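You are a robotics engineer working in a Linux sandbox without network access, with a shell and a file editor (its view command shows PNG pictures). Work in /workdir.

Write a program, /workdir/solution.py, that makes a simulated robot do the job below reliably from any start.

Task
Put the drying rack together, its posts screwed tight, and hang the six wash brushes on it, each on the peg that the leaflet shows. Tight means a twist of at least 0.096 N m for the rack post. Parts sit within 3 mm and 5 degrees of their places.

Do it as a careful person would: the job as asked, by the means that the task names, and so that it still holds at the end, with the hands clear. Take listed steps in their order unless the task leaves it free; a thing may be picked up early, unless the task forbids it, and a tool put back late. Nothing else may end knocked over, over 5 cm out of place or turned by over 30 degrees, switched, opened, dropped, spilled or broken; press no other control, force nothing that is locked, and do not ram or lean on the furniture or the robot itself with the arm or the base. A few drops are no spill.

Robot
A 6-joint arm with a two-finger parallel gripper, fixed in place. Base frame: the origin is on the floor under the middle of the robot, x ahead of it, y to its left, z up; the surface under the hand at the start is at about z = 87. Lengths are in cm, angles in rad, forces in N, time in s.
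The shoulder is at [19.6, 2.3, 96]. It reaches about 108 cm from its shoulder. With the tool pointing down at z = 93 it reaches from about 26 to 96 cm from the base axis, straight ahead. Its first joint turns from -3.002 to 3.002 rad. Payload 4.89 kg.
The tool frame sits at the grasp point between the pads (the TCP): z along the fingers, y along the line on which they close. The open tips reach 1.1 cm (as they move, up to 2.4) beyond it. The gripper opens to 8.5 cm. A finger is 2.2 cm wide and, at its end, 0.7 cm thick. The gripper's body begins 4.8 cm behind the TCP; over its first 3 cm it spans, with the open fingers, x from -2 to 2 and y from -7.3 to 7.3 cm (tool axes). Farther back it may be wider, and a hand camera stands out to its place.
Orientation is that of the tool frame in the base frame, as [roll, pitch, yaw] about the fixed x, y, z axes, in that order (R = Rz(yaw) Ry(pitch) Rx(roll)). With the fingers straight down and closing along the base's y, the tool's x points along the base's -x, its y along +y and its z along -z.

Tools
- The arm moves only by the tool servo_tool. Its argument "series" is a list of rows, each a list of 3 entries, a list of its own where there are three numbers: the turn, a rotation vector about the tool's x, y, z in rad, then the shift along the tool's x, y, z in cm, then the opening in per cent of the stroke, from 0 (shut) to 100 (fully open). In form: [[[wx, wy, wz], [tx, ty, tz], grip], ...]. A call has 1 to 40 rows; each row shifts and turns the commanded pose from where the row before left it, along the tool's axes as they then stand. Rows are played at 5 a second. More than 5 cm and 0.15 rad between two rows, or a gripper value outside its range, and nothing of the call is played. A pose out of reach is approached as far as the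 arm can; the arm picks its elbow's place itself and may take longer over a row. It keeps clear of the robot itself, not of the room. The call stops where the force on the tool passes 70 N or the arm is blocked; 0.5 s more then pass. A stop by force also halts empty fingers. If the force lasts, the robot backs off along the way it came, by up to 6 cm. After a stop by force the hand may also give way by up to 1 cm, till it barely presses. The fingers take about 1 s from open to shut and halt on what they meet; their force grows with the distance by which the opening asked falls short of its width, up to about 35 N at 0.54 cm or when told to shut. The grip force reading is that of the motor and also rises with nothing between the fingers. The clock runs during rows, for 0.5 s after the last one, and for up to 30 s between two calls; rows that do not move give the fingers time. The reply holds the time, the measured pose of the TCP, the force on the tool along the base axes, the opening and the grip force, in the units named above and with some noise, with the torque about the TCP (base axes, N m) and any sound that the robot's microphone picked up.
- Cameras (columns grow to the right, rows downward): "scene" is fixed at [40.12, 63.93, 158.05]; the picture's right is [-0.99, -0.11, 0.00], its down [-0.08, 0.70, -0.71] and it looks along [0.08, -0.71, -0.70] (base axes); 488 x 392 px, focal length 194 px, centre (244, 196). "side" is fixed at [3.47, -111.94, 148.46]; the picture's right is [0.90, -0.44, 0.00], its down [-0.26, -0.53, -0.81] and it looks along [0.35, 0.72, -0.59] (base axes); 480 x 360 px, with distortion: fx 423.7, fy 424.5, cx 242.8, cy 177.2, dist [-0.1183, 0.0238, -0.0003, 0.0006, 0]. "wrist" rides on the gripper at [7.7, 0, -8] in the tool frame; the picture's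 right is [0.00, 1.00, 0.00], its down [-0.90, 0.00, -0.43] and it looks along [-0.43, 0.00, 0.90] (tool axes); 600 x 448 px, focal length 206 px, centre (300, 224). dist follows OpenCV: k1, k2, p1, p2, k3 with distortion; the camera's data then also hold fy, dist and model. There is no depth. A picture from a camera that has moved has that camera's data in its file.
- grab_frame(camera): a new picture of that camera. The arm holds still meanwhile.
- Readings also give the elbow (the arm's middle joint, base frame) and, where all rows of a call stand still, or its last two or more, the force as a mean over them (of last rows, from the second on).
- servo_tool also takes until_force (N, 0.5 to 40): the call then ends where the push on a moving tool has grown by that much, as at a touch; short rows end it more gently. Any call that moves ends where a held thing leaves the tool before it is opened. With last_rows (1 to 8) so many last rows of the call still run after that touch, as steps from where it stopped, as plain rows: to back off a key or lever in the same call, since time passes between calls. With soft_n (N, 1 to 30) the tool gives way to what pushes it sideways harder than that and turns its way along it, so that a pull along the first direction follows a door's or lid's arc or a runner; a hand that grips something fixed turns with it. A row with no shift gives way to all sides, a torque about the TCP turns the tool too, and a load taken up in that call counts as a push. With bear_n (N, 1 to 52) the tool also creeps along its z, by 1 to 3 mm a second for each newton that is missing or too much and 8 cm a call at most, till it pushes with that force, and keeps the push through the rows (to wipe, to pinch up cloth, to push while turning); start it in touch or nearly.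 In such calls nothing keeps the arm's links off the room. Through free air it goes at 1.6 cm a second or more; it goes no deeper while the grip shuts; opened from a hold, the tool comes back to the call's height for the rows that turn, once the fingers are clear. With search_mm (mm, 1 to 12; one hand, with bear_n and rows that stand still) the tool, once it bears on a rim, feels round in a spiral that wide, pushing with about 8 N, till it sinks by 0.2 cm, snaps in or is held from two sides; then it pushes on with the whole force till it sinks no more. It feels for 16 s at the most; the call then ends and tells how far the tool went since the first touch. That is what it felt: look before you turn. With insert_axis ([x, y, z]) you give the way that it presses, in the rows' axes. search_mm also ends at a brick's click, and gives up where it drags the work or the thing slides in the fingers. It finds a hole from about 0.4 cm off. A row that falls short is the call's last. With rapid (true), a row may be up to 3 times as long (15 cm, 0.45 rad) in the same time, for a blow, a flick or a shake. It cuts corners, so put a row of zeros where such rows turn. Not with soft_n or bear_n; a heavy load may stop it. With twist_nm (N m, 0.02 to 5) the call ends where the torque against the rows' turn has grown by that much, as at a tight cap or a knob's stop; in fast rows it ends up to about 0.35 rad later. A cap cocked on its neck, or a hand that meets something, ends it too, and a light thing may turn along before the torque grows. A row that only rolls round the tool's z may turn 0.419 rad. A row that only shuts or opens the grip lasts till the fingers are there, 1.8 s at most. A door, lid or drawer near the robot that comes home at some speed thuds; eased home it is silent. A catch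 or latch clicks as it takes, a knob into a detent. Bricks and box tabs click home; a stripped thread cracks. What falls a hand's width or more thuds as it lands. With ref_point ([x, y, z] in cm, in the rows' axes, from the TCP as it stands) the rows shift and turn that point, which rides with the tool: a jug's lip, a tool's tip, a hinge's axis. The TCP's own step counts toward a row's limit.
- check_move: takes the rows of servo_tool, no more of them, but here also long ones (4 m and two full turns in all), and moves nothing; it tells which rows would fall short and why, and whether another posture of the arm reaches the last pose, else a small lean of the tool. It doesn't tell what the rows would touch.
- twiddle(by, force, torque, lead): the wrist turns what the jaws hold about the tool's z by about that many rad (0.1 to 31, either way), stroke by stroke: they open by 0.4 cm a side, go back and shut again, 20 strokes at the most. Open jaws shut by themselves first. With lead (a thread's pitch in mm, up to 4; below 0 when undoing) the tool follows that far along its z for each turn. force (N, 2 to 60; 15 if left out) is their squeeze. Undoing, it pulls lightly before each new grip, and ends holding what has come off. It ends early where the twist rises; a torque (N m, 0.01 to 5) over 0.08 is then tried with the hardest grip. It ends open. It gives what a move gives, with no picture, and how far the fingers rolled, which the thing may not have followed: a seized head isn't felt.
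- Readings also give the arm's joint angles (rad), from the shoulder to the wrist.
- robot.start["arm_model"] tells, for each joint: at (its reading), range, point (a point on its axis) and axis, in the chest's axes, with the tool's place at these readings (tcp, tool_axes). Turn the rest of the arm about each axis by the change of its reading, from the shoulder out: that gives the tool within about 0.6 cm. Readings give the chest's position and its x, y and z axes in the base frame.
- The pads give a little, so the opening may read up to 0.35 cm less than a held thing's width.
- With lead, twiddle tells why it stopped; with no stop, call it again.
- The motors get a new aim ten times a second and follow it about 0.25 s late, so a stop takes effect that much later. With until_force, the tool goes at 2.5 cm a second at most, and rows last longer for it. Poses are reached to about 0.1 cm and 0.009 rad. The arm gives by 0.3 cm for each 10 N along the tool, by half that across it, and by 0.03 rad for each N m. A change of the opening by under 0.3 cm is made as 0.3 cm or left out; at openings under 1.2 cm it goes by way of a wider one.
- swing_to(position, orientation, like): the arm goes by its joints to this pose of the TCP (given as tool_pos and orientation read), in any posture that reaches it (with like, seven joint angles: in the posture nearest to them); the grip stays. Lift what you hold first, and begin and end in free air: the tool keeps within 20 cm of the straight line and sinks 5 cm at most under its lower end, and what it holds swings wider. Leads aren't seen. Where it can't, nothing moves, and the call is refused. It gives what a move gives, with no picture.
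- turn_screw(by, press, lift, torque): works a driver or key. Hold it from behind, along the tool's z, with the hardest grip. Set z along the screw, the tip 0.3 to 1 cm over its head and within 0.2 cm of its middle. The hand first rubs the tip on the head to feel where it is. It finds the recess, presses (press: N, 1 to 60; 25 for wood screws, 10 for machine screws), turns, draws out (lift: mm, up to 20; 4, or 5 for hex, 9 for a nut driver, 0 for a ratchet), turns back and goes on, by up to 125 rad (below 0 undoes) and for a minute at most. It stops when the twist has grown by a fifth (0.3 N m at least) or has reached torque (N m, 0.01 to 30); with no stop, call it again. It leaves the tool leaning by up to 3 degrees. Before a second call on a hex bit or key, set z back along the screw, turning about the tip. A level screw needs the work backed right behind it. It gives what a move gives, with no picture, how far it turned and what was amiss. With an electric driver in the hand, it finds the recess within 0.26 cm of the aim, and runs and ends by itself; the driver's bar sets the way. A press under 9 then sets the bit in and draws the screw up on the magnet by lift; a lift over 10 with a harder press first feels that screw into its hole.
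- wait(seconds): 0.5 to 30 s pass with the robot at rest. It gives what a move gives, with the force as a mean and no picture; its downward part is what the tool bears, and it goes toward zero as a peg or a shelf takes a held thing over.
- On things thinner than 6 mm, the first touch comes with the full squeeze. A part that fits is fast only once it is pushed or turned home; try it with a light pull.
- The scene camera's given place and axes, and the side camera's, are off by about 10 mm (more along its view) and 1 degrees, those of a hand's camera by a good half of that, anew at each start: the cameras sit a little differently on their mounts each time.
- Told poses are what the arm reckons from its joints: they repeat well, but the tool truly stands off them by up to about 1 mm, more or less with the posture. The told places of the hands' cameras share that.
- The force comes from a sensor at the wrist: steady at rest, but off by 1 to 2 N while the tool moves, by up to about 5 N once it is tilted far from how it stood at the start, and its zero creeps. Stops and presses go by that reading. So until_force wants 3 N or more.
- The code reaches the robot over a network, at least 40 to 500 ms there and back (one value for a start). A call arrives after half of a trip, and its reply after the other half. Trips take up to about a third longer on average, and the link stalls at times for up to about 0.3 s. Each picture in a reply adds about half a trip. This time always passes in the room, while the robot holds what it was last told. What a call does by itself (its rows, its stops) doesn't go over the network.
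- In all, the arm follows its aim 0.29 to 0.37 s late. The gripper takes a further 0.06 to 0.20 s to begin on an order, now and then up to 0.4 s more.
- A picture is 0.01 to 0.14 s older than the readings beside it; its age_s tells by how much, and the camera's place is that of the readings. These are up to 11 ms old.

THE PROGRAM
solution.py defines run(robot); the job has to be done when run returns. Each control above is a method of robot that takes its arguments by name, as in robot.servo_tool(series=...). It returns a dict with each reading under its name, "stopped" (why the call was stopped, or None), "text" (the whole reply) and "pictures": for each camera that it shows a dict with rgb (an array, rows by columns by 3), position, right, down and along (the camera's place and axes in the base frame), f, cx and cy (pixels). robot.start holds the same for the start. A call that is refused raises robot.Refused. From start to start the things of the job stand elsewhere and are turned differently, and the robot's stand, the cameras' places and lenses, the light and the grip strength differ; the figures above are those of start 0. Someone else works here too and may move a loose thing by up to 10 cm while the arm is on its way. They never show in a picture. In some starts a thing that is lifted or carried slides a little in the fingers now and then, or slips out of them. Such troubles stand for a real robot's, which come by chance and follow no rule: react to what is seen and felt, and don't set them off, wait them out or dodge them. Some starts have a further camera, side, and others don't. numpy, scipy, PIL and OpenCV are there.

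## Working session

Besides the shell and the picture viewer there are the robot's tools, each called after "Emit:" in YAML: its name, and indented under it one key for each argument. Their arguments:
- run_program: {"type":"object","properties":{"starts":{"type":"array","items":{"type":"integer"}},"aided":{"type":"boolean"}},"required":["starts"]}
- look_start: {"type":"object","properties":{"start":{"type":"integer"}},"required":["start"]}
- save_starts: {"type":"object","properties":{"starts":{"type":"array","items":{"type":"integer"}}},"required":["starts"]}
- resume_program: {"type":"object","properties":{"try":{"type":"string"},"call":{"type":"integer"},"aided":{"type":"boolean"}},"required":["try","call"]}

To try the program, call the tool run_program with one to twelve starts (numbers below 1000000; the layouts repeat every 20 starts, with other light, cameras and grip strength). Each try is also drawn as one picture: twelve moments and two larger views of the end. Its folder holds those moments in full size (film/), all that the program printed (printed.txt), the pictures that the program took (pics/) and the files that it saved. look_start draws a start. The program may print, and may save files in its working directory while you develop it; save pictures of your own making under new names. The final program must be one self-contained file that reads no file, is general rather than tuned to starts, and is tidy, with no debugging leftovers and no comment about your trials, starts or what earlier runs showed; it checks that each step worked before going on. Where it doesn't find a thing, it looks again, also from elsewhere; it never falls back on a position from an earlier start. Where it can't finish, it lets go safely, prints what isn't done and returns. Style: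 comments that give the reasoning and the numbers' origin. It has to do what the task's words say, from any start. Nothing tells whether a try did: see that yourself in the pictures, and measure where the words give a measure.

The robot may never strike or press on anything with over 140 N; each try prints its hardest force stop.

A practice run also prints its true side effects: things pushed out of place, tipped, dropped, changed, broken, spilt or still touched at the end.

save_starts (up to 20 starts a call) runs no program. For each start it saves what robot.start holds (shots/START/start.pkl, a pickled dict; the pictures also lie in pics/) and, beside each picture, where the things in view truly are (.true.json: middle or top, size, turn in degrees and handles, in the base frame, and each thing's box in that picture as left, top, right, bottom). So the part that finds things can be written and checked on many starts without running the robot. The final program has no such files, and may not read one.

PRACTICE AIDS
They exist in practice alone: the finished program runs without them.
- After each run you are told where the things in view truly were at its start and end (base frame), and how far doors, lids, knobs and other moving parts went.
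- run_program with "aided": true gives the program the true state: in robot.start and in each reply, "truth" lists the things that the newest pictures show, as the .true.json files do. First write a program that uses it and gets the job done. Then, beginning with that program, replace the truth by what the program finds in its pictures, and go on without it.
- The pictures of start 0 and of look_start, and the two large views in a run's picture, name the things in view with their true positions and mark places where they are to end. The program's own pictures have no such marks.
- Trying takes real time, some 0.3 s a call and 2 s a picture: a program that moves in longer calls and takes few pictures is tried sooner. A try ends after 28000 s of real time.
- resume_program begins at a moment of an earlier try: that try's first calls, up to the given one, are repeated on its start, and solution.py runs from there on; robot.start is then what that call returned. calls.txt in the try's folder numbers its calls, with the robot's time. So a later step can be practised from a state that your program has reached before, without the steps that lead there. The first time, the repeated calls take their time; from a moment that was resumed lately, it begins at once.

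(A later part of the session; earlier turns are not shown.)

View /workdir/my/z.png

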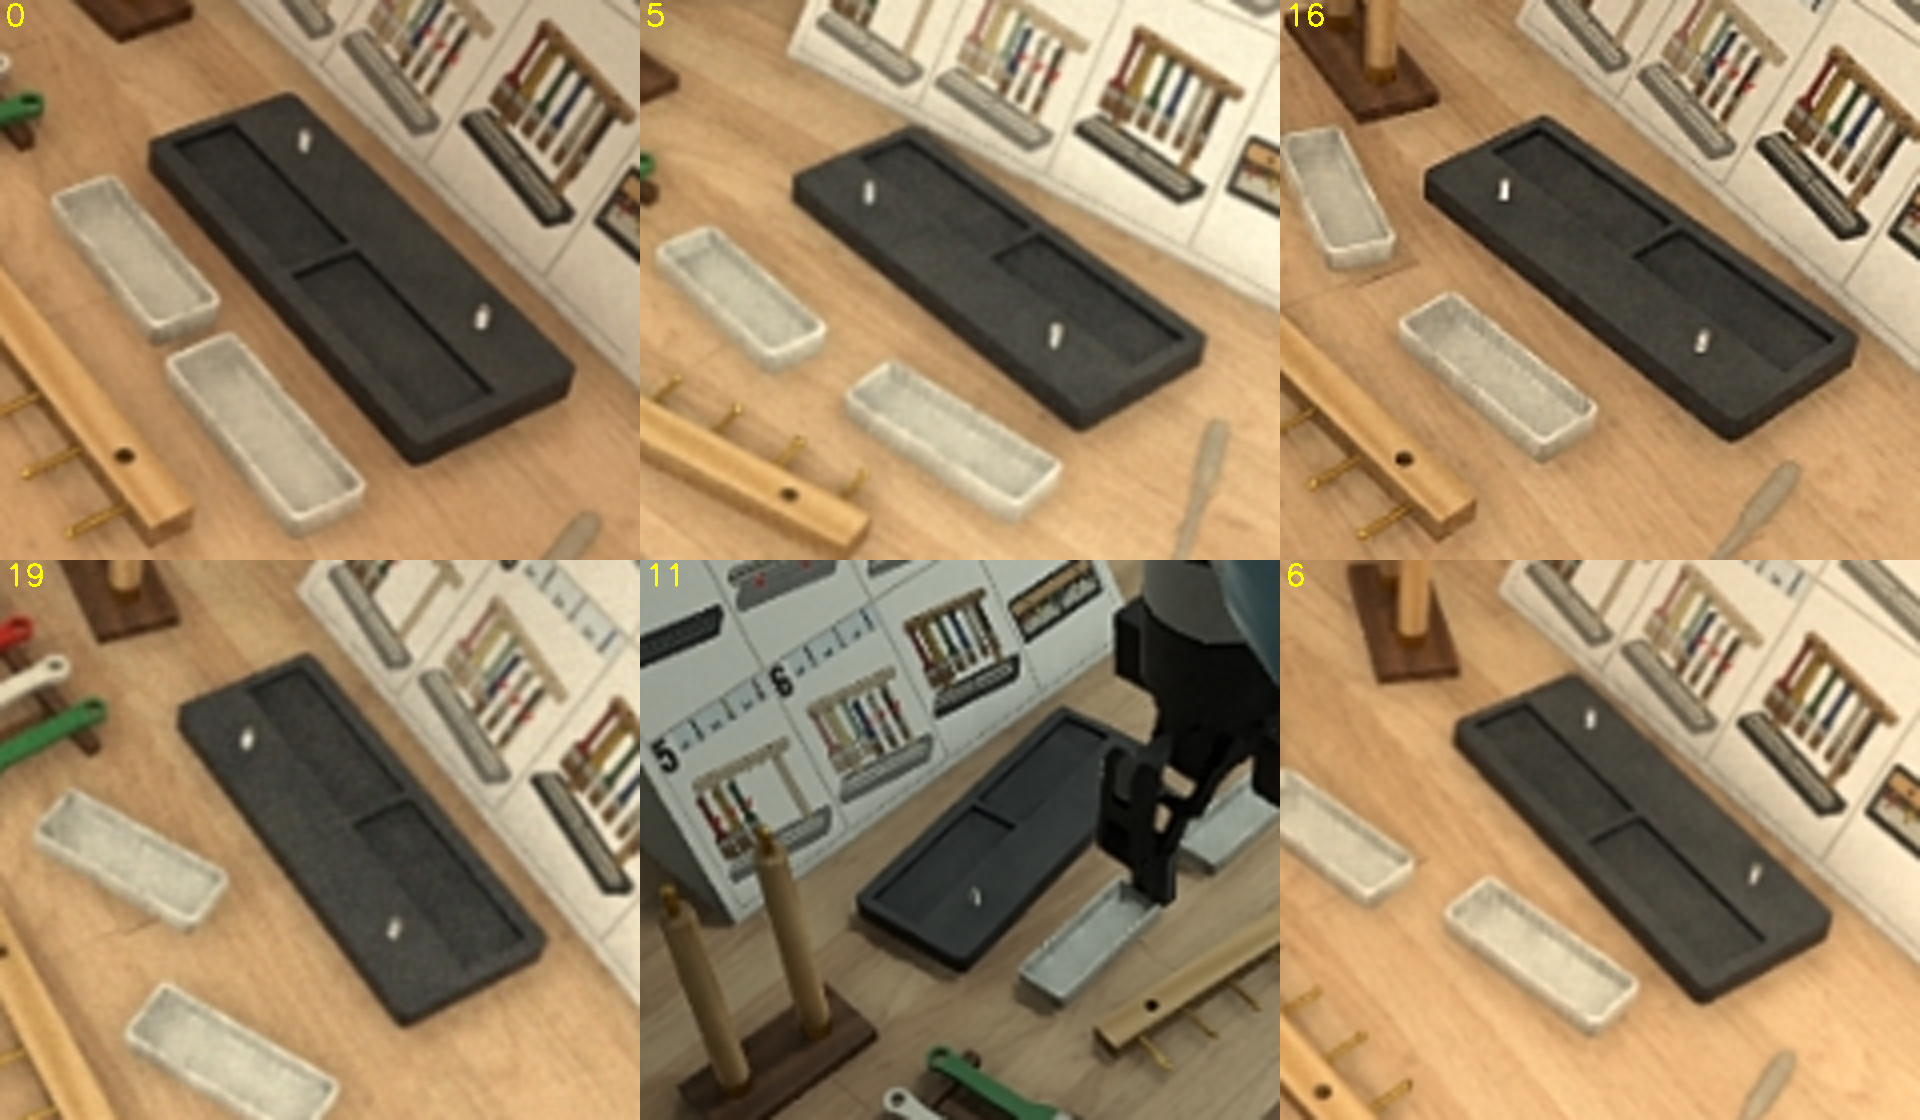

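View /workdir/my/m_wrist_0.png

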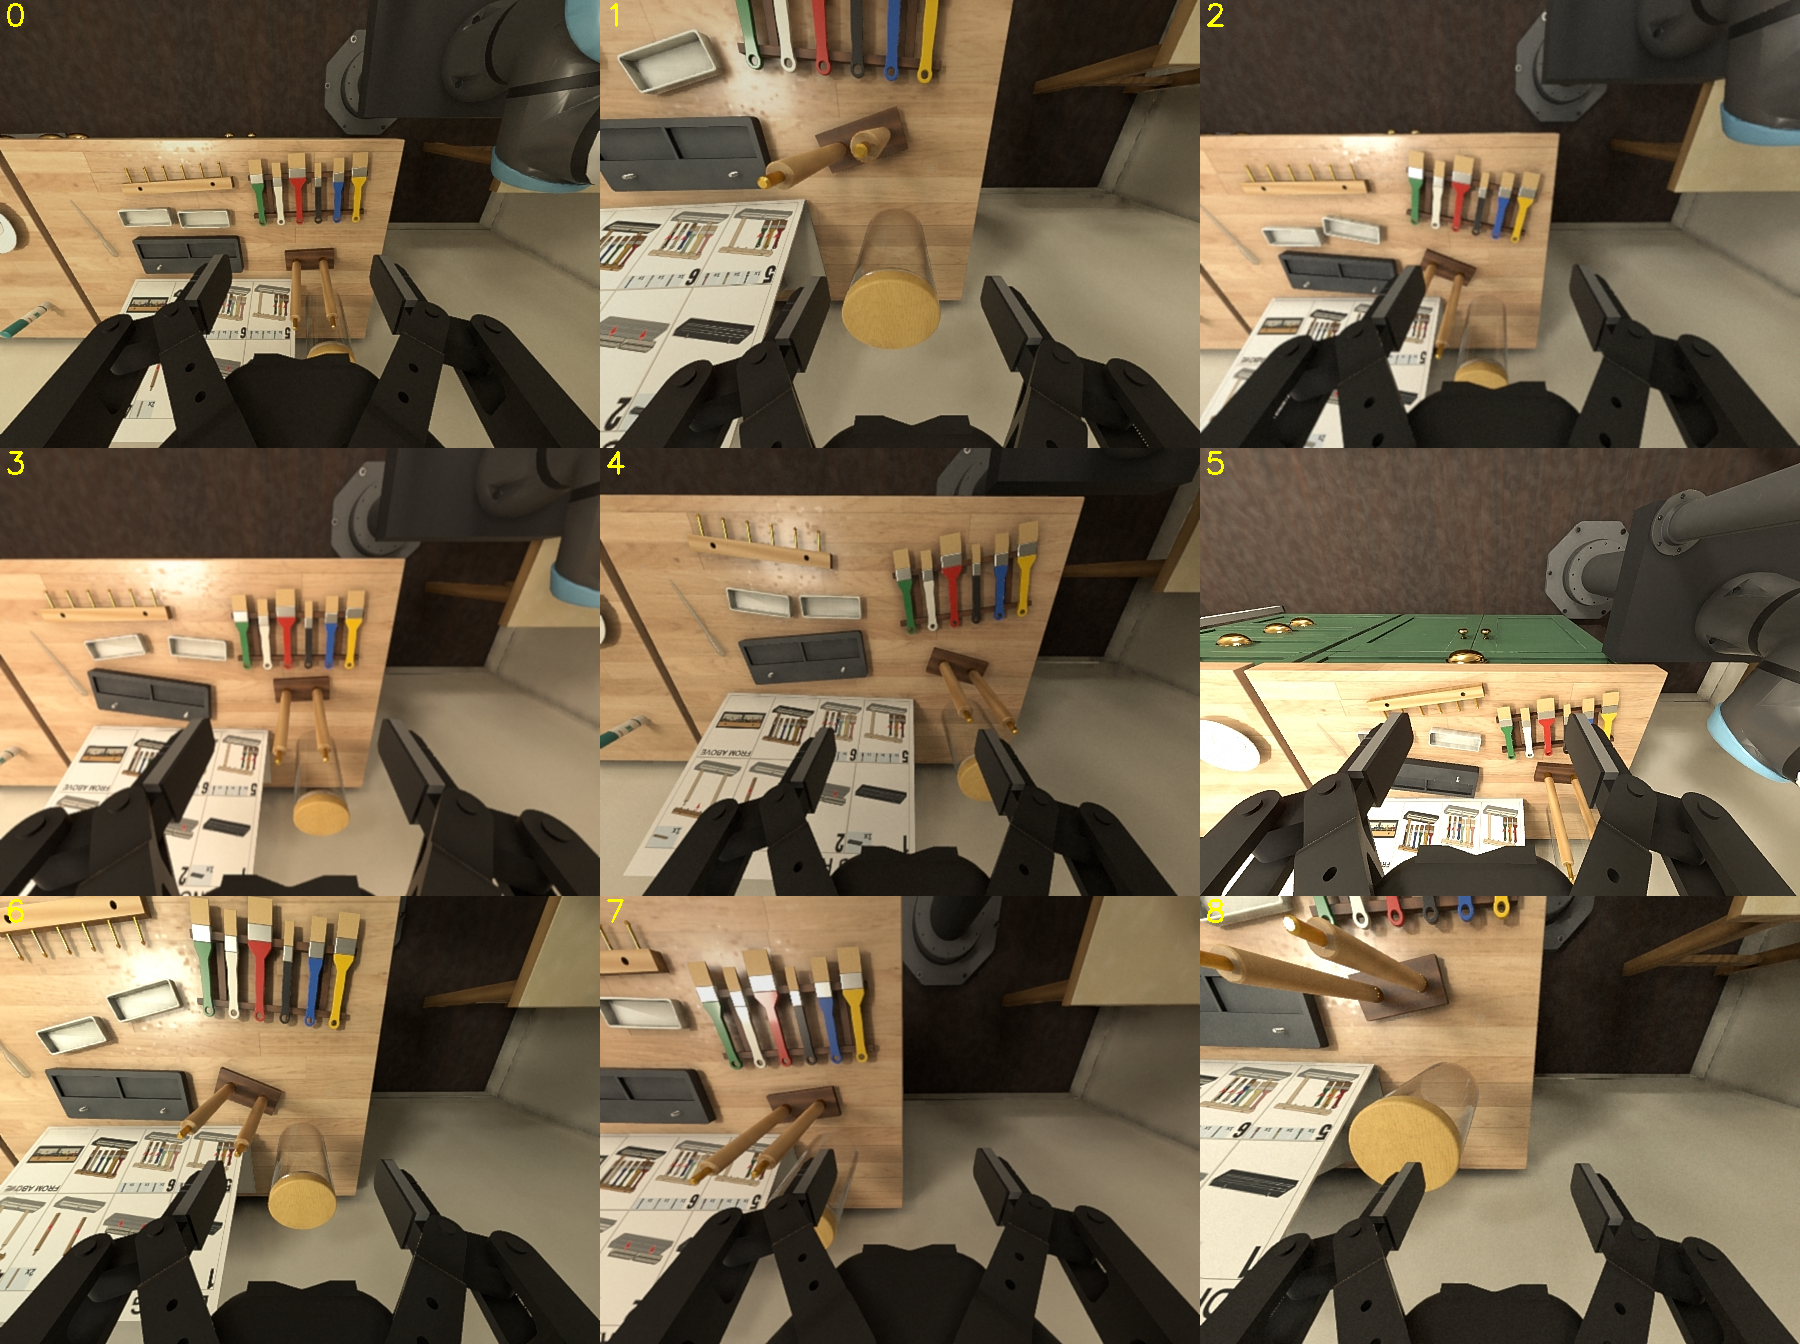

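```bash
cd /workdir; cat > tools/c.py <<'E'
import pickle, numpy as np
from scipy.spatial.transform import Rotation as Ro
np.set_printoptions(precision=3,suppress=True,linewidth=200)
for s in range(20):
    d=pickle.load(open(f'shots/{s}/start.pkl','rb'))
    R=Ro.from_euler('xyz',d['orientation']).as_matrix(); p=np.array(d['tool_pos'])
    w=d['pictures']['wrist']
    print(s,R.T@(w['position']-p),R.T@w['right'],R.T@w['along'],[k for k in w if k not in('rgb','position','right','down','along','f','cx','cy','age_s')], d['joint angles'], d['pictures']['scene']['position'])
print(d['arm_model'])
E
python3 tools/c.py
```

```text
0 [ 7.69   0.076 -7.98 ] [-0.  1.  0.] [-0.43  -0.     0.903] [] [-1.4, -0.243, 0.0, 1.609, 1.367, 1.571, -1.4] [ 40.12  63.93 158.05]
1 [ 7.57  -0.028 -7.98 ] [-0.002  1.     0.001] [-0.429 -0.001  0.903] [] [-0.789, -0.087, 0.0, 1.717, 1.632, 1.573, -0.789] [  5.87 -49.63 141.92]
2 [ 7.75 -0.01 -7.95] [ 0.001  1.    -0.   ] [-0.43   0.     0.903] [] [-1.208, -0.267, 0.0, 1.716, 1.449, 1.571, -1.208] [  5.84 -64.38 142.02]
3 [ 7.62   0.033 -7.98 ] [-0.  1. -0.] [-0.431  0.     0.903] [] [-1.307, -0.14, 0.0, 1.562, 1.424, 1.571, -1.306] [  5.75 -64.33 142.07]
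4 [ 7.78  -0.019 -7.97 ] [0. 1. 0.] [-0.43  -0.     0.903] [] [-1.094, 0.028, 0.0, 1.412, 1.442, 1.571, -1.093] [  5.93 -64.47 142.04]
5 [ 7.75  -0.008 -7.98 ] [ 0.001  1.    -0.001] [-0.431  0.002  0.902] [] [-1.859, -0.091, 0.0, 1.667, 1.574, 1.571, -1.859] [ 21.83 -64.47 141.8 ]
6 [ 7.734 -0.102 -7.995] [ 0.  1. -0.] [-0.43   0.     0.903] [] [-0.768, -0.003, 0.0, 1.47, 1.468, 1.571, -0.77] [ 22.8  -49.75 141.94]
7 [ 7.7    0.105 -7.97 ] [-0.001  1.    -0.003] [-0.43   0.002  0.903] [] [-0.78, -0.168, 0.0, 1.751, 1.583, 1.573, -0.778] [  5.72 -50.14 157.79]
8 [ 7.67   0.092 -7.96 ] [-0.001  1.    -0.   ] [-0.429  0.     0.904] [] [-0.529, 0.106, 0.0, 1.511, 1.616, 1.571, -0.527] [ 22.9  -64.66 141.93]
9 [ 7.82   0.098 -7.96 ] [0.    1.    0.002] [-0.43  -0.002  0.903] [] [-0.908, -0.147, 0.0, 1.724, 1.578, 1.571, -0.908] [  5.94 -50.03 142.01]
10 [ 7.62   0.051 -7.97 ] [-0.001  1.     0.001] [-0.431 -0.002  0.902] [] [-0.731, -0.171, 0.0, 1.799, 1.628, 1.571, -0.731] [ 40.43  64.12 157.96]
11 [ 7.694  0.121 -7.985] [-0.  1.  0.] [-0.429 -0.     0.903] [] [-0.585, -0.016, 0.0, 1.642, 1.628, 1.571, -0.585] [ 40.07  48.79 142.2 ]
12 [ 7.814  0.069 -7.936] [-0.  1. -0.] [-0.429 -0.     0.903] [] [-1.281, 0.047, 0.0, 1.405, 1.454, 1.569, -1.283] [ 39.49  48.98 142.21]
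13 [ 7.596  0.106 -7.775] [ 0.     1.    -0.001] [-0.43   0.001  0.903] [] [-1.962, 0.024, 0.0, 1.532, 1.559, 1.571, -1.96] [  5.3  -63.98 142.13]
14 [ 7.66  -0.127 -7.98 ] [0.001 1.    0.   ] [-0.43   0.     0.903] [] [-2.004, 0.162, 0.0, 1.204, 1.368, 1.571, -2.002] [  5.41 -64.3  157.82]
15 [ 7.69  -0.075 -7.96 ] [-0.  1. -0.] [-0.431  0.     0.903] [] [-1.936, 0.784, 0.0, 0.482, 1.264, 1.571, -1.937] [ 39.39 -64.66 141.76]
16 [ 7.72   0.106 -7.95 ] [-0.     1.    -0.001] [-0.429  0.     0.903] [] [-1.372, 0.054, 0.0, 1.518, 1.571, 1.571, -1.374] [ 39.8   63.53 142.85]
17 [ 7.75   0.058 -7.97 ] [-0.001  1.    -0.002] [-0.431  0.002  0.902] [] [-0.812, 0.002, 0.0, 1.454, 1.457, 1.571, -0.812] [  5.89 -64.95 157.87]
18 [ 7.73   0.063 -7.97 ] [ 0.001  1.    -0.001] [-0.429  0.001  0.903] [] [-1.499, 0.021, 0.0, 1.377, 1.398, 1.571, -1.499] [ 39.44  48.94 158.27]
19 [ 7.61  -0.068 -7.97 ] [-0.001  1.     0.   ] [-0.429 -0.001  0.903] [] [-1.346, -0.099, 0.0, 1.665, 1.566, 1.571, -1.346] [ 40.53  63.71 142.51]
{'at': [-1.3453, -0.10001, 0.0, 1.66522, 1.56573, 1.57097, -1.3453], 'range': [[-2.96706, 2.96706], [-1.65806, 1.95477], [0.0, 0.0], [0.03491, 2.86234], [-1.15192, 4.76475], [-2.96706, 2.96706], [-3.05433, 3.05433]], 'point': [[6.0, 0.0, 0.0], [19.45, 3.09, 0.0], [19.45, 3.09, 0.0], [5.73, 4.29, 42.29], [14.5, -33.91, 42.51], [26.88, -31.07, 42.51], [29.11, -40.83, 32.51]], 'axis': [[0.0, 0.0, 1.0], [0.9747, 0.2237, 0.0], [0.0, 0.0, 0.0], [0.9747, 0.2237, 0.0], [-0.9747, -0.2237, 0.0], [-0.2237, 0.9747, -0.0005], [-0.0001, -0.0006, -1.0]], 'slides': [False, False, False, False, False, False, False], 'tcp': [29.11, -40.83, 18.31], 'tool_axes': [[-1.0, -0.0001, 0.0001], [-0.0001, 1.0, -0.0006], [-0.0001, -0.0006, -1.0]]}
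```

```bash
cd /workdir; cat > solution.py <<'E'
import numpy as np, pickle, time
from scipy.spatial.transform import Rotation as Ro
np.set_printoptions(precision=3,suppress=True,linewidth=200)
def rv(v): return Ro.from_rotvec(v).as_matrix()
def down(yaw,tilt=0.0):
    # camera side (tool x) points to -(cos yaw, sin yaw); tilt leans the fingers toward +(cos yaw, sin yaw)
    return rv([0,0,yaw])@rv([0,-tilt,0])@np.diag([-1.,1,-1])
class A:
    def __init__(s,robot):
        s.r=robot; s.take(robot.start); s.g=100; s.shots=[]
    def take(s,d):
        s.d=d
        if 'tool_pos' in d:
            s.p=np.array(d['tool_pos'],float); s.R=Ro.from_euler('xyz',d['orientation']).as_matrix()
        return d
    def move(s,p,R,g=None,v=3.0,w=0.13):
        if g is not None: s.g=g
        p=np.array(p,float)
        W=Ro.from_matrix(s.R.T@R).as_rotvec()
        n=int(max(1,np.ceil(np.linalg.norm(p-s.p)/v),np.ceil(np.linalg.norm(W)/w)))
        rows=[];Rc=s.R
        for i in range(n):
            rows.append([list(W/n),list(Rc.T@(p-s.p)/n),s.g]); Rc=Rc@rv(W/n)
        for k in range(0,n,40):
            t=time.time()
            d=s.take(s.r.servo_tool(series=rows[k:k+40]))
        print('move',n,'err',s.p-p,Ro.from_matrix(s.R.T@R).as_rotvec(),d['stopped'],list(d['pictures']),round(time.time()-t,2),d['time'])
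        return d
    def shot(s,tag):
        t=time.time()
        d=s.r.grab_frame(camera='wrist')
        print('shot',tag,round(time.time()-t,2),[k for k in d])
        s.take(d)
        s.shots.append(dict(tag=tag,p=s.p,R=s.R,pic=d['pictures']['wrist'],truth=d.get('truth'),q=d.get('joint angles'),gw=d.get('grip_width')))
        pickle.dump(s.shots,open('shots.pkl','wb'))
        return d
def run(robot):
    a=A(robot)
    d=a.move([30,-50,118],down(0)); print(d['text'])
    d=a.shot('over'); print(d['text'])
    # leaflet
    for y in (-50,-62,-74):
        for z in (103,112):
            a.move([55+(z-103)*0.7,y,z+2],down(0,0.55)); a.shot(f'leaf{y}_{z}')
    a.move([45,-62,108],down(0)); a.shot('base')
    a.move([45,-62,95],down(0)); a.shot('base')
    a.move([44,-55,95],down(0)); a.shot('base')
    a.move([34,-57,92],down(0)); a.shot('dish')
    a.move([28,-61,95],down(0)); a.shot('rail')
    a.move([26,-55,91],down(0)); a.shot('rail')
    a.move([22,-55,91],down(0,0.8)); a.shot('rail')
    a.move([32,-55,98],down(0))
    a.move([33,-34,98],down(0)); a.shot('brush')
    a.move([35,-40,92],down(0)); a.shot('brush')
    a.move([35,-28,92],down(0)); a.shot('brush')
    a.move([28,-34,92],down(0)); a.shot('brush')
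    a.move([40,-33,100],down(0,0.7)); a.shot('post')
    a.move([41,-33,110],down(0,0.7)); a.shot('post')
    a.move([47,-33,112],down(0)); a.shot('post')
    a.move([47,-33,114],down(0),g=0); a.shot('closed')
E
```

```text
(no output)
```

Emit:
run_program:
  starts: [0]
  aided: true

```text
start 0: the program ran to its end; ended at 42 s after 45 calls; force stops 0; side effects: none; picture: runs/003_start0/film.png
truly, at the start (base frame, cm): drying rack base middle [46.4, -61.9, 88.6], turned -89.0 degrees; drip dish middle [36.7, -56.6, 87.8], turned -89.0 degrees; drip dish middle [36.4, -69.5, 87.8], turned -88.0 degrees; peg rail middle [27.7, -60.9, 87.8], turned -86.0 degrees; red wash brush middle [30.3, -35.8, 88.5], turned -87.0 degrees; yellow wash brush middle [29.9, -23.5, 88.5], turned -87.0 degrees; green wash brush middle [31.1, -44.0, 88.5], turned -87.0 degrees; blue wash brush middle [30.5, -27.6, 88.5], turned -87.0 degrees; white wash brush middle [31.3, -39.8, 88.5], turned -87.0 degrees; black wash brush middle [31.1, -31.6, 88.5], turned -87.0 degrees; rack post middle [47.8, -29.8, 97.6], turned -86.0 degrees; rack post middle [48.2, -36.2, 97.6], turned -86.0 degrees; brush rest middle [31.4, -33.7, 87.6], turned -87.0 degrees; post holder middle [48.0, -33.0, 88.1], turned -86.0 degrees; lid middle [62.0, -29.0, 103.7], turned -180.0 degrees
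truly, at the end (base frame, cm): drying rack base middle [46.4, -61.9, 88.6], turned -89.0 degrees; drip dish middle [36.7, -56.6, 87.8], turned -89.0 degrees; drip dish middle [36.4, -69.5, 87.8], turned -88.0 degrees; peg rail middle [27.7, -60.9, 87.8], turned -86.0 degrees; red wash brush middle [30.3, -35.8, 88.5], turned -87.0 degrees; yellow wash brush middle [29.9, -23.5, 88.5], turned -87.0 degrees; green wash brush middle [31.1, -44.0, 88.5], turned -87.0 degrees; blue wash brush middle [30.5, -27.6, 88.5], turned -87.0 degrees; white wash brush middle [31.3, -39.8, 88.5], turned -87.0 degrees; black wash brush middle [31.1, -31.6, 88.5], turned -87.0 degrees; rack post middle [47.8, -29.8, 97.6], turned -86.0 degrees; rack post middle [48.2, -36.2, 97.6], turned -86.0 degrees; lid middle [62.0, -29.0, 103.7], turned -180.0 degrees; glass storage jar middle [62.0, -29.0, 95.2], turned -180.0 degrees; post holder middle [48.0, -33.0, 88.1], turned -86.0 degrees; brush rest middle [31.4, -33.7, 87.6], turned -87.0 degrees
truly, parts that move: art cupboard drawer slides from 0 (shut) to 445 (open) mm: 0 at the start, 0 to 0 on the way, 0 at the end
 None [] 0.76 10.1
shot leaf-62_112 0.44 ['stopped', 'text', 'taken', 'truth', 'pictures']
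move 6 err [ 0.1  -0.06  0.04] [-0.002  0.007 -0.001] None [] 0.97 12.1
shot leaf-74_103 1.76 ['stopped', 'text', 'taken', 'truth', 'pictures']
move 4 err [-1.02  0.15 -1.54] [-0.002  0.005  0.006] None [] 0.77 13.8
shot leaf-74_112 0.44 ['stopped', 'text', 'taken', 'truth', 'pictures']
move 7 err [-0.02  0.    0.01] [-0.004  0.     0.004] None [] 1.13 15.9
shot base 0.43 ['stopped', 'text', 'taken', 'truth', 'pictures']
move 5 err [-0.01  0.04  0.02] [ 0.002 -0.004 -0.005] None [] 0.89 17.8
shot base 0.66 ['stopped', 'text', 'taken', 'truth', 'pictures']
move 3 err [-0.1   0.06 -0.01] [0.001 0.007 0.004] None [] 0.64 19.1
shot base 0.47 ['stopped', 'text', 'taken', 'truth', 'pictures']
move 4 err [ 0.01 -0.06  0.09] [-0.001 -0.001  0.004] None [] 0.78 20.7
shot dish 0.45 ['stopped', 'text', 'taken', 'truth', 'pictures']
move 3 err [-0.05  0.09  0.02] [ 0.002 -0.002 -0.006] None [] 0.7 22.1
shot rail 0.5 ['stopped', 'text', 'taken', 'truth', 'pictures']
move 3 err [0.05 0.03 0.01] [-0.002  0.     0.002] None [] 0.7 23.5
shot rail 0.61 ['stopped', 'text', 'taken', 'truth', 'pictures']
move 7 err [ 0.01  0.01 -0.07] [-0.    -0.001 -0.004] None [] 1.07 25.7
shot rail 0.59 ['stopped', 'text', 'taken', 'truth', 'pictures']
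move 7 err [ 0.05 -0.01  0.13] [-0.002  0.002 -0.004] None [] 1.09 27.9
move 8 err [-0.2   0.01  0.02] [-0.002  0.004  0.006] None [] 1.09 30.2
shot brush 0.77 ['stopped', 'text', 'taken', 'truth', 'pictures']
move 3 err [ 0.01  0.02 -0.09] [ 0.007 -0.007 -0.004] None [] 0.69 31.6
shot brush 0.52 ['stopped', 'text', 'taken', 'truth', 'pictures']
move 4 err [-0.11  0.05 -0.07] [-0.006  0.005  0.004] None [] 0.75 33.2
shot brush 0.49 ['stopped', 'text', 'taken', 'truth', 'pictures']
move 4 err [ 0.   -0.04  0.04] [-0.002  0.     0.004] None [] 0.75 34.8
shot brush 0.5 ['stopped', 'text', 'taken', 'truth', 'pictures']
move 6 err [ 0.04 -0.08  0.  ] [ 0.    -0.007 -0.004] None [] 0.94 36.8
shot post 0.63 ['stopped', 'text', 'taken', 'truth', 'pictures']
move 4 err [-0.01  0.05 -0.04] [-0.001  0.004 -0.005] None [] 0.8 38.4
shot post 0.52 ['stopped', 'text', 'taken', 'truth', 'pictures']
move 6 err [-0.03  0.01  0.05] [-0.002  0.002  0.004] None [] 0.99 40.5
shot post 0.5 ['stopped', 'text', 'taken', 'truth', 'pictures']
move 1 err [ 0.04  0.01 -0.03] [-0.004 -0.004  0.   ] None [] 0.79 42.1
shot closed 0.95 ['stopped', 'text', 'taken', 'truth', 'pictures']
```

```bash
cd /workdir; ls runs/003_start0 runs/003_start0/pics | head -30; head -c 3500 runs/003_start0/printed.txt; cat > tools/sheet.py <<'E'
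import sys,pickle,cv2,numpy as np
def sheet(ims,out,ncol=3,fx=1):
    ims=[cv2.resize(i,None,fx=fx,fy=fx,interpolation=cv2.INTER_CUBIC if fx>1 else cv2.INTER_AREA) for i in ims]
    while len(ims)%ncol: ims.append(np.zeros_like(ims[0]))
    cv2.imwrite(out,np.vstack([np.hstack(ims[i:i+ncol]) for i in range(0,len(ims),ncol)]))
if __name__=='__main__':
    S=pickle.load(open(sys.argv[1]+'/shots.pkl','rb'))
    idx=eval(sys.argv[2]); ims=[]
    for i in idx:
        im=S[i]['pic']['rgb'][:,:,::-1].copy(); cv2.putText(im,f"{i} {S[i]['tag']}",(5,20),0,.6,(0,255,255),2); ims.append(im)
    sheet(ims,'my/s.png',int(sys.argv[3]),float(sys.argv[4]))
E
python3 tools/sheet.py runs/003_start0 "range(1,7)" 3 1
```

```text
runs/003_start0:
calls.txt
film
film.png
pics
printed.txt
shots.pkl
solution.py

runs/003_start0/pics:
000_scene.json
000_scene.png
000_side.json
000_side.png
000_wrist.json
000_wrist.png
002_wrist.json
002_wrist.png
004_wrist.json
004_wrist.png
007_wrist.json
007_wrist.png
009_wrist.json
009_wrist.png
011_wrist.json
011_wrist.png
014_wrist.json
014_wrist.png
016_wrist.json
016_wrist.png
move 6 err [ 0.06 -0.06 -0.03] [ 0.002 -0.     0.   ] None [] 0.92 1.9
time: 1.9
tool_pos: [30.06, -50.06, 117.97]
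orientation: [3.14, 0.0, 3.142]
contact_force: [0.5, -0.3, 0.2]
ft_torque: [0.03, 0.08, 0.0]
grip_width: 8.53
finger_force: 0.0
joint angles: [-1.367, 0.117, 0.0, 1.353, 1.468, 1.571, -1.367]
elbow: [7.71, -4.69, 138.2]
joints allow a turn about the tool's z of: [4.363, -1.571]
chest position: [-0.0, 0.01, 95.99]
chest axes: [[1.0, 0.0, 0.0], [0.0, 1.0, 0.0001], [0.0, -0.0001, 1.0]]
shot over 0.57 ['stopped', 'text', 'taken', 'truth', 'pictures']
taken
move 10 err [ 0.    0.04 -0.02] [ 0.005 -0.005  0.002] None [] 1.21 4.7
shot leaf-50_103 0.43 ['stopped', 'text', 'taken', 'truth', 'pictures']
move 4 err [-0.05 -0.06  0.05] [-0.003  0.005 -0.003] None [] 0.85 6.5
shot leaf-50_112 0.51 ['stopped', 'text', 'taken', 'truth', 'pictures']
move 6 err [-0.03 -0.06  0.05] [-0.    -0.002 -0.001] None [] 0.92 8.5
shot leaf-62_103 0.38 ['stopped', 'text', 'taken', 'truth', 'pictures']
move 4 err [-0.01  0.12 -0.01] [-0.002 -0.005 -0.001] None [] 0.76 10.1
shot leaf-62_112 0.44 ['stopped', 'text', 'taken', 'truth', 'pictures']
move 6 err [ 0.1  -0.06  0.04] [-0.002  0.007 -0.001] None [] 0.97 12.1
shot leaf-74_103 1.76 ['stopped', 'text', 'taken', 'truth', 'pictures']
move 4 err [-1.02  0.15 -1.54] [-0.002  0.005  0.006] None [] 0.77 13.8
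shot leaf-74_112 0.44 ['stopped', 'text', 'taken', 'truth', 'pictures']
move 7 err [-0.02  0.    0.01] [-0.004  0.     0.004] None [] 1.13 15.9
shot base 0.43 ['stopped', 'text', 'taken', 'truth', 'pictures']
move 5 err [-0.01  0.04  0.02] [ 0.002 -0.004 -0.005] None [] 0.89 17.8
shot base 0.66 ['stopped', 'text', 'taken', 'truth', 'pictures']
move 3 err [-0.1   0.06 -0.01] [0.001 0.007 0.004] None [] 0.64 19.1
shot base 0.47 ['stopped', 'text', 'taken', 'truth', 'pictures']
move 4 err [ 0.01 -0.06  0.09] [-0.001 -0.001  0.004] None [] 0.78 20.7
shot dish 0.45 ['stopped', 'text', 'taken', 'truth', 'pictures']
move 3 err [-0.05  0.09  0.02] [ 0.002 -0.002 -0.006] None [] 0.7 22.1
shot rail 0.5 ['stopped', 'text', 'taken', 'truth', 'pictures']
move 3 err [0.05 0.03 0.01] [-0.002  0.     0.002] None [] 0.7 23.5
shot rail 0.61 ['stopped', 'text', 'taken', 'truth', 'pictures']
move 7 err [ 0.01  0.01 -0.07] [-0.    -0.001 -0.004] None [] 1.07 25.7
shot rail 0.59 ['stopped', 'text', 'taken', 'truth', 'pictures']
move 7 err [ 0.05 -0.01  0.13] [-0.002  0.002 -0.004] None [] 1.09 27.9
move 8 err [-0.2   0.01  0.02] [-0.002  0.004  0.006] None [] 1.09 30.2
shot brush 0.77 ['stopped', 'text', 'taken', 'truth', 'pictures']
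move 3 err [ 0.01  0.02 -0.09] [ 0.007 -0.007 -0.004] None [] 0.69 31.6
shot brush 0.52 ['stopped', 'text', 'taken', 'truth', 'pictures']
move 4 err [-0.11  0.05 -0.07] [-0.006  0.005  0.004] None [] 0.75 33.2
shot brush 0.49 ['stopped', 'text', 'taken', 'truth', 'pictures']
move 4 err [ 0.   -0.04  0.04] [-0.002  0.     0.004] None [] 0.75 34.8
shot brush 0.5 ['stopped', 'text', 'taken', 'truth', 'pictures']
move 6 err [ 0.04 -0.08  0.  ] [ 0.    -0.007 -0.004] None [] 0.94 36.8
shot post 0.63 ['stopped', 'text', 'taken', 'truth', 'pictures']
move 4 err [-0.01  0.05 -0.04] [-0.001  0.004 -0.005] None [] 0.8 38.4
shot post 0.52 ['stopped', 'text', 'taken', 'truth', 'pictures']
move 6 err [-0.03  0.01  0.05] [-0.002  0.002  0.004] None [] 0.99 40.5
shot post 0.5 ['stopped', 'text', 'taken', 'truth', 'pictures']
move 1 err [ 0.04  0.01 -0.03] [-0.004 -0.004  0.   ] None [] 0.79 42.1
shot closed 
```

View /workdir/my/s.png

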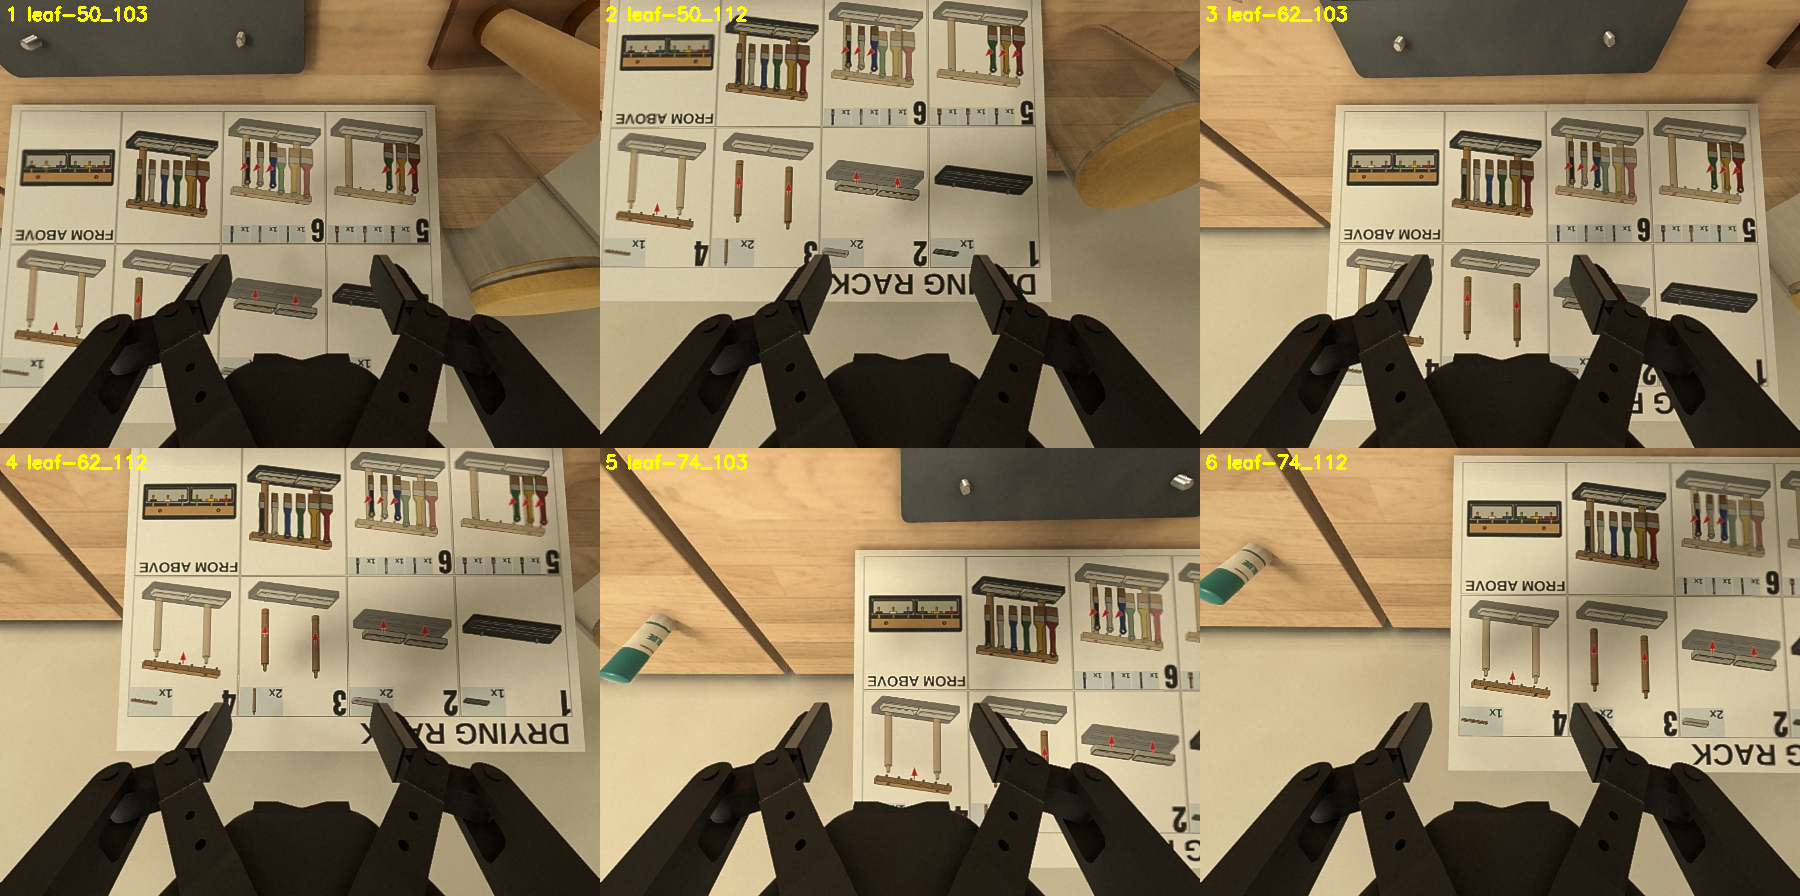

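```bash
cd /workdir; python3 - <<'E'
import pickle,cv2,numpy as np
S=pickle.load(open('runs/003_start0/shots.pkl','rb'))
im=S[4]['pic']['rgb'][:,:,::-1][0:310,110:590][::-1,::-1]
cv2.imwrite('my/leaf.png',cv2.resize(im,None,fx=3.5,fy=3.5,interpolation=cv2.INTER_CUBIC))
E
python3 tools/sheet.py runs/003_start0 "range(7,22)" 3 1
```

```text
(no output)
```

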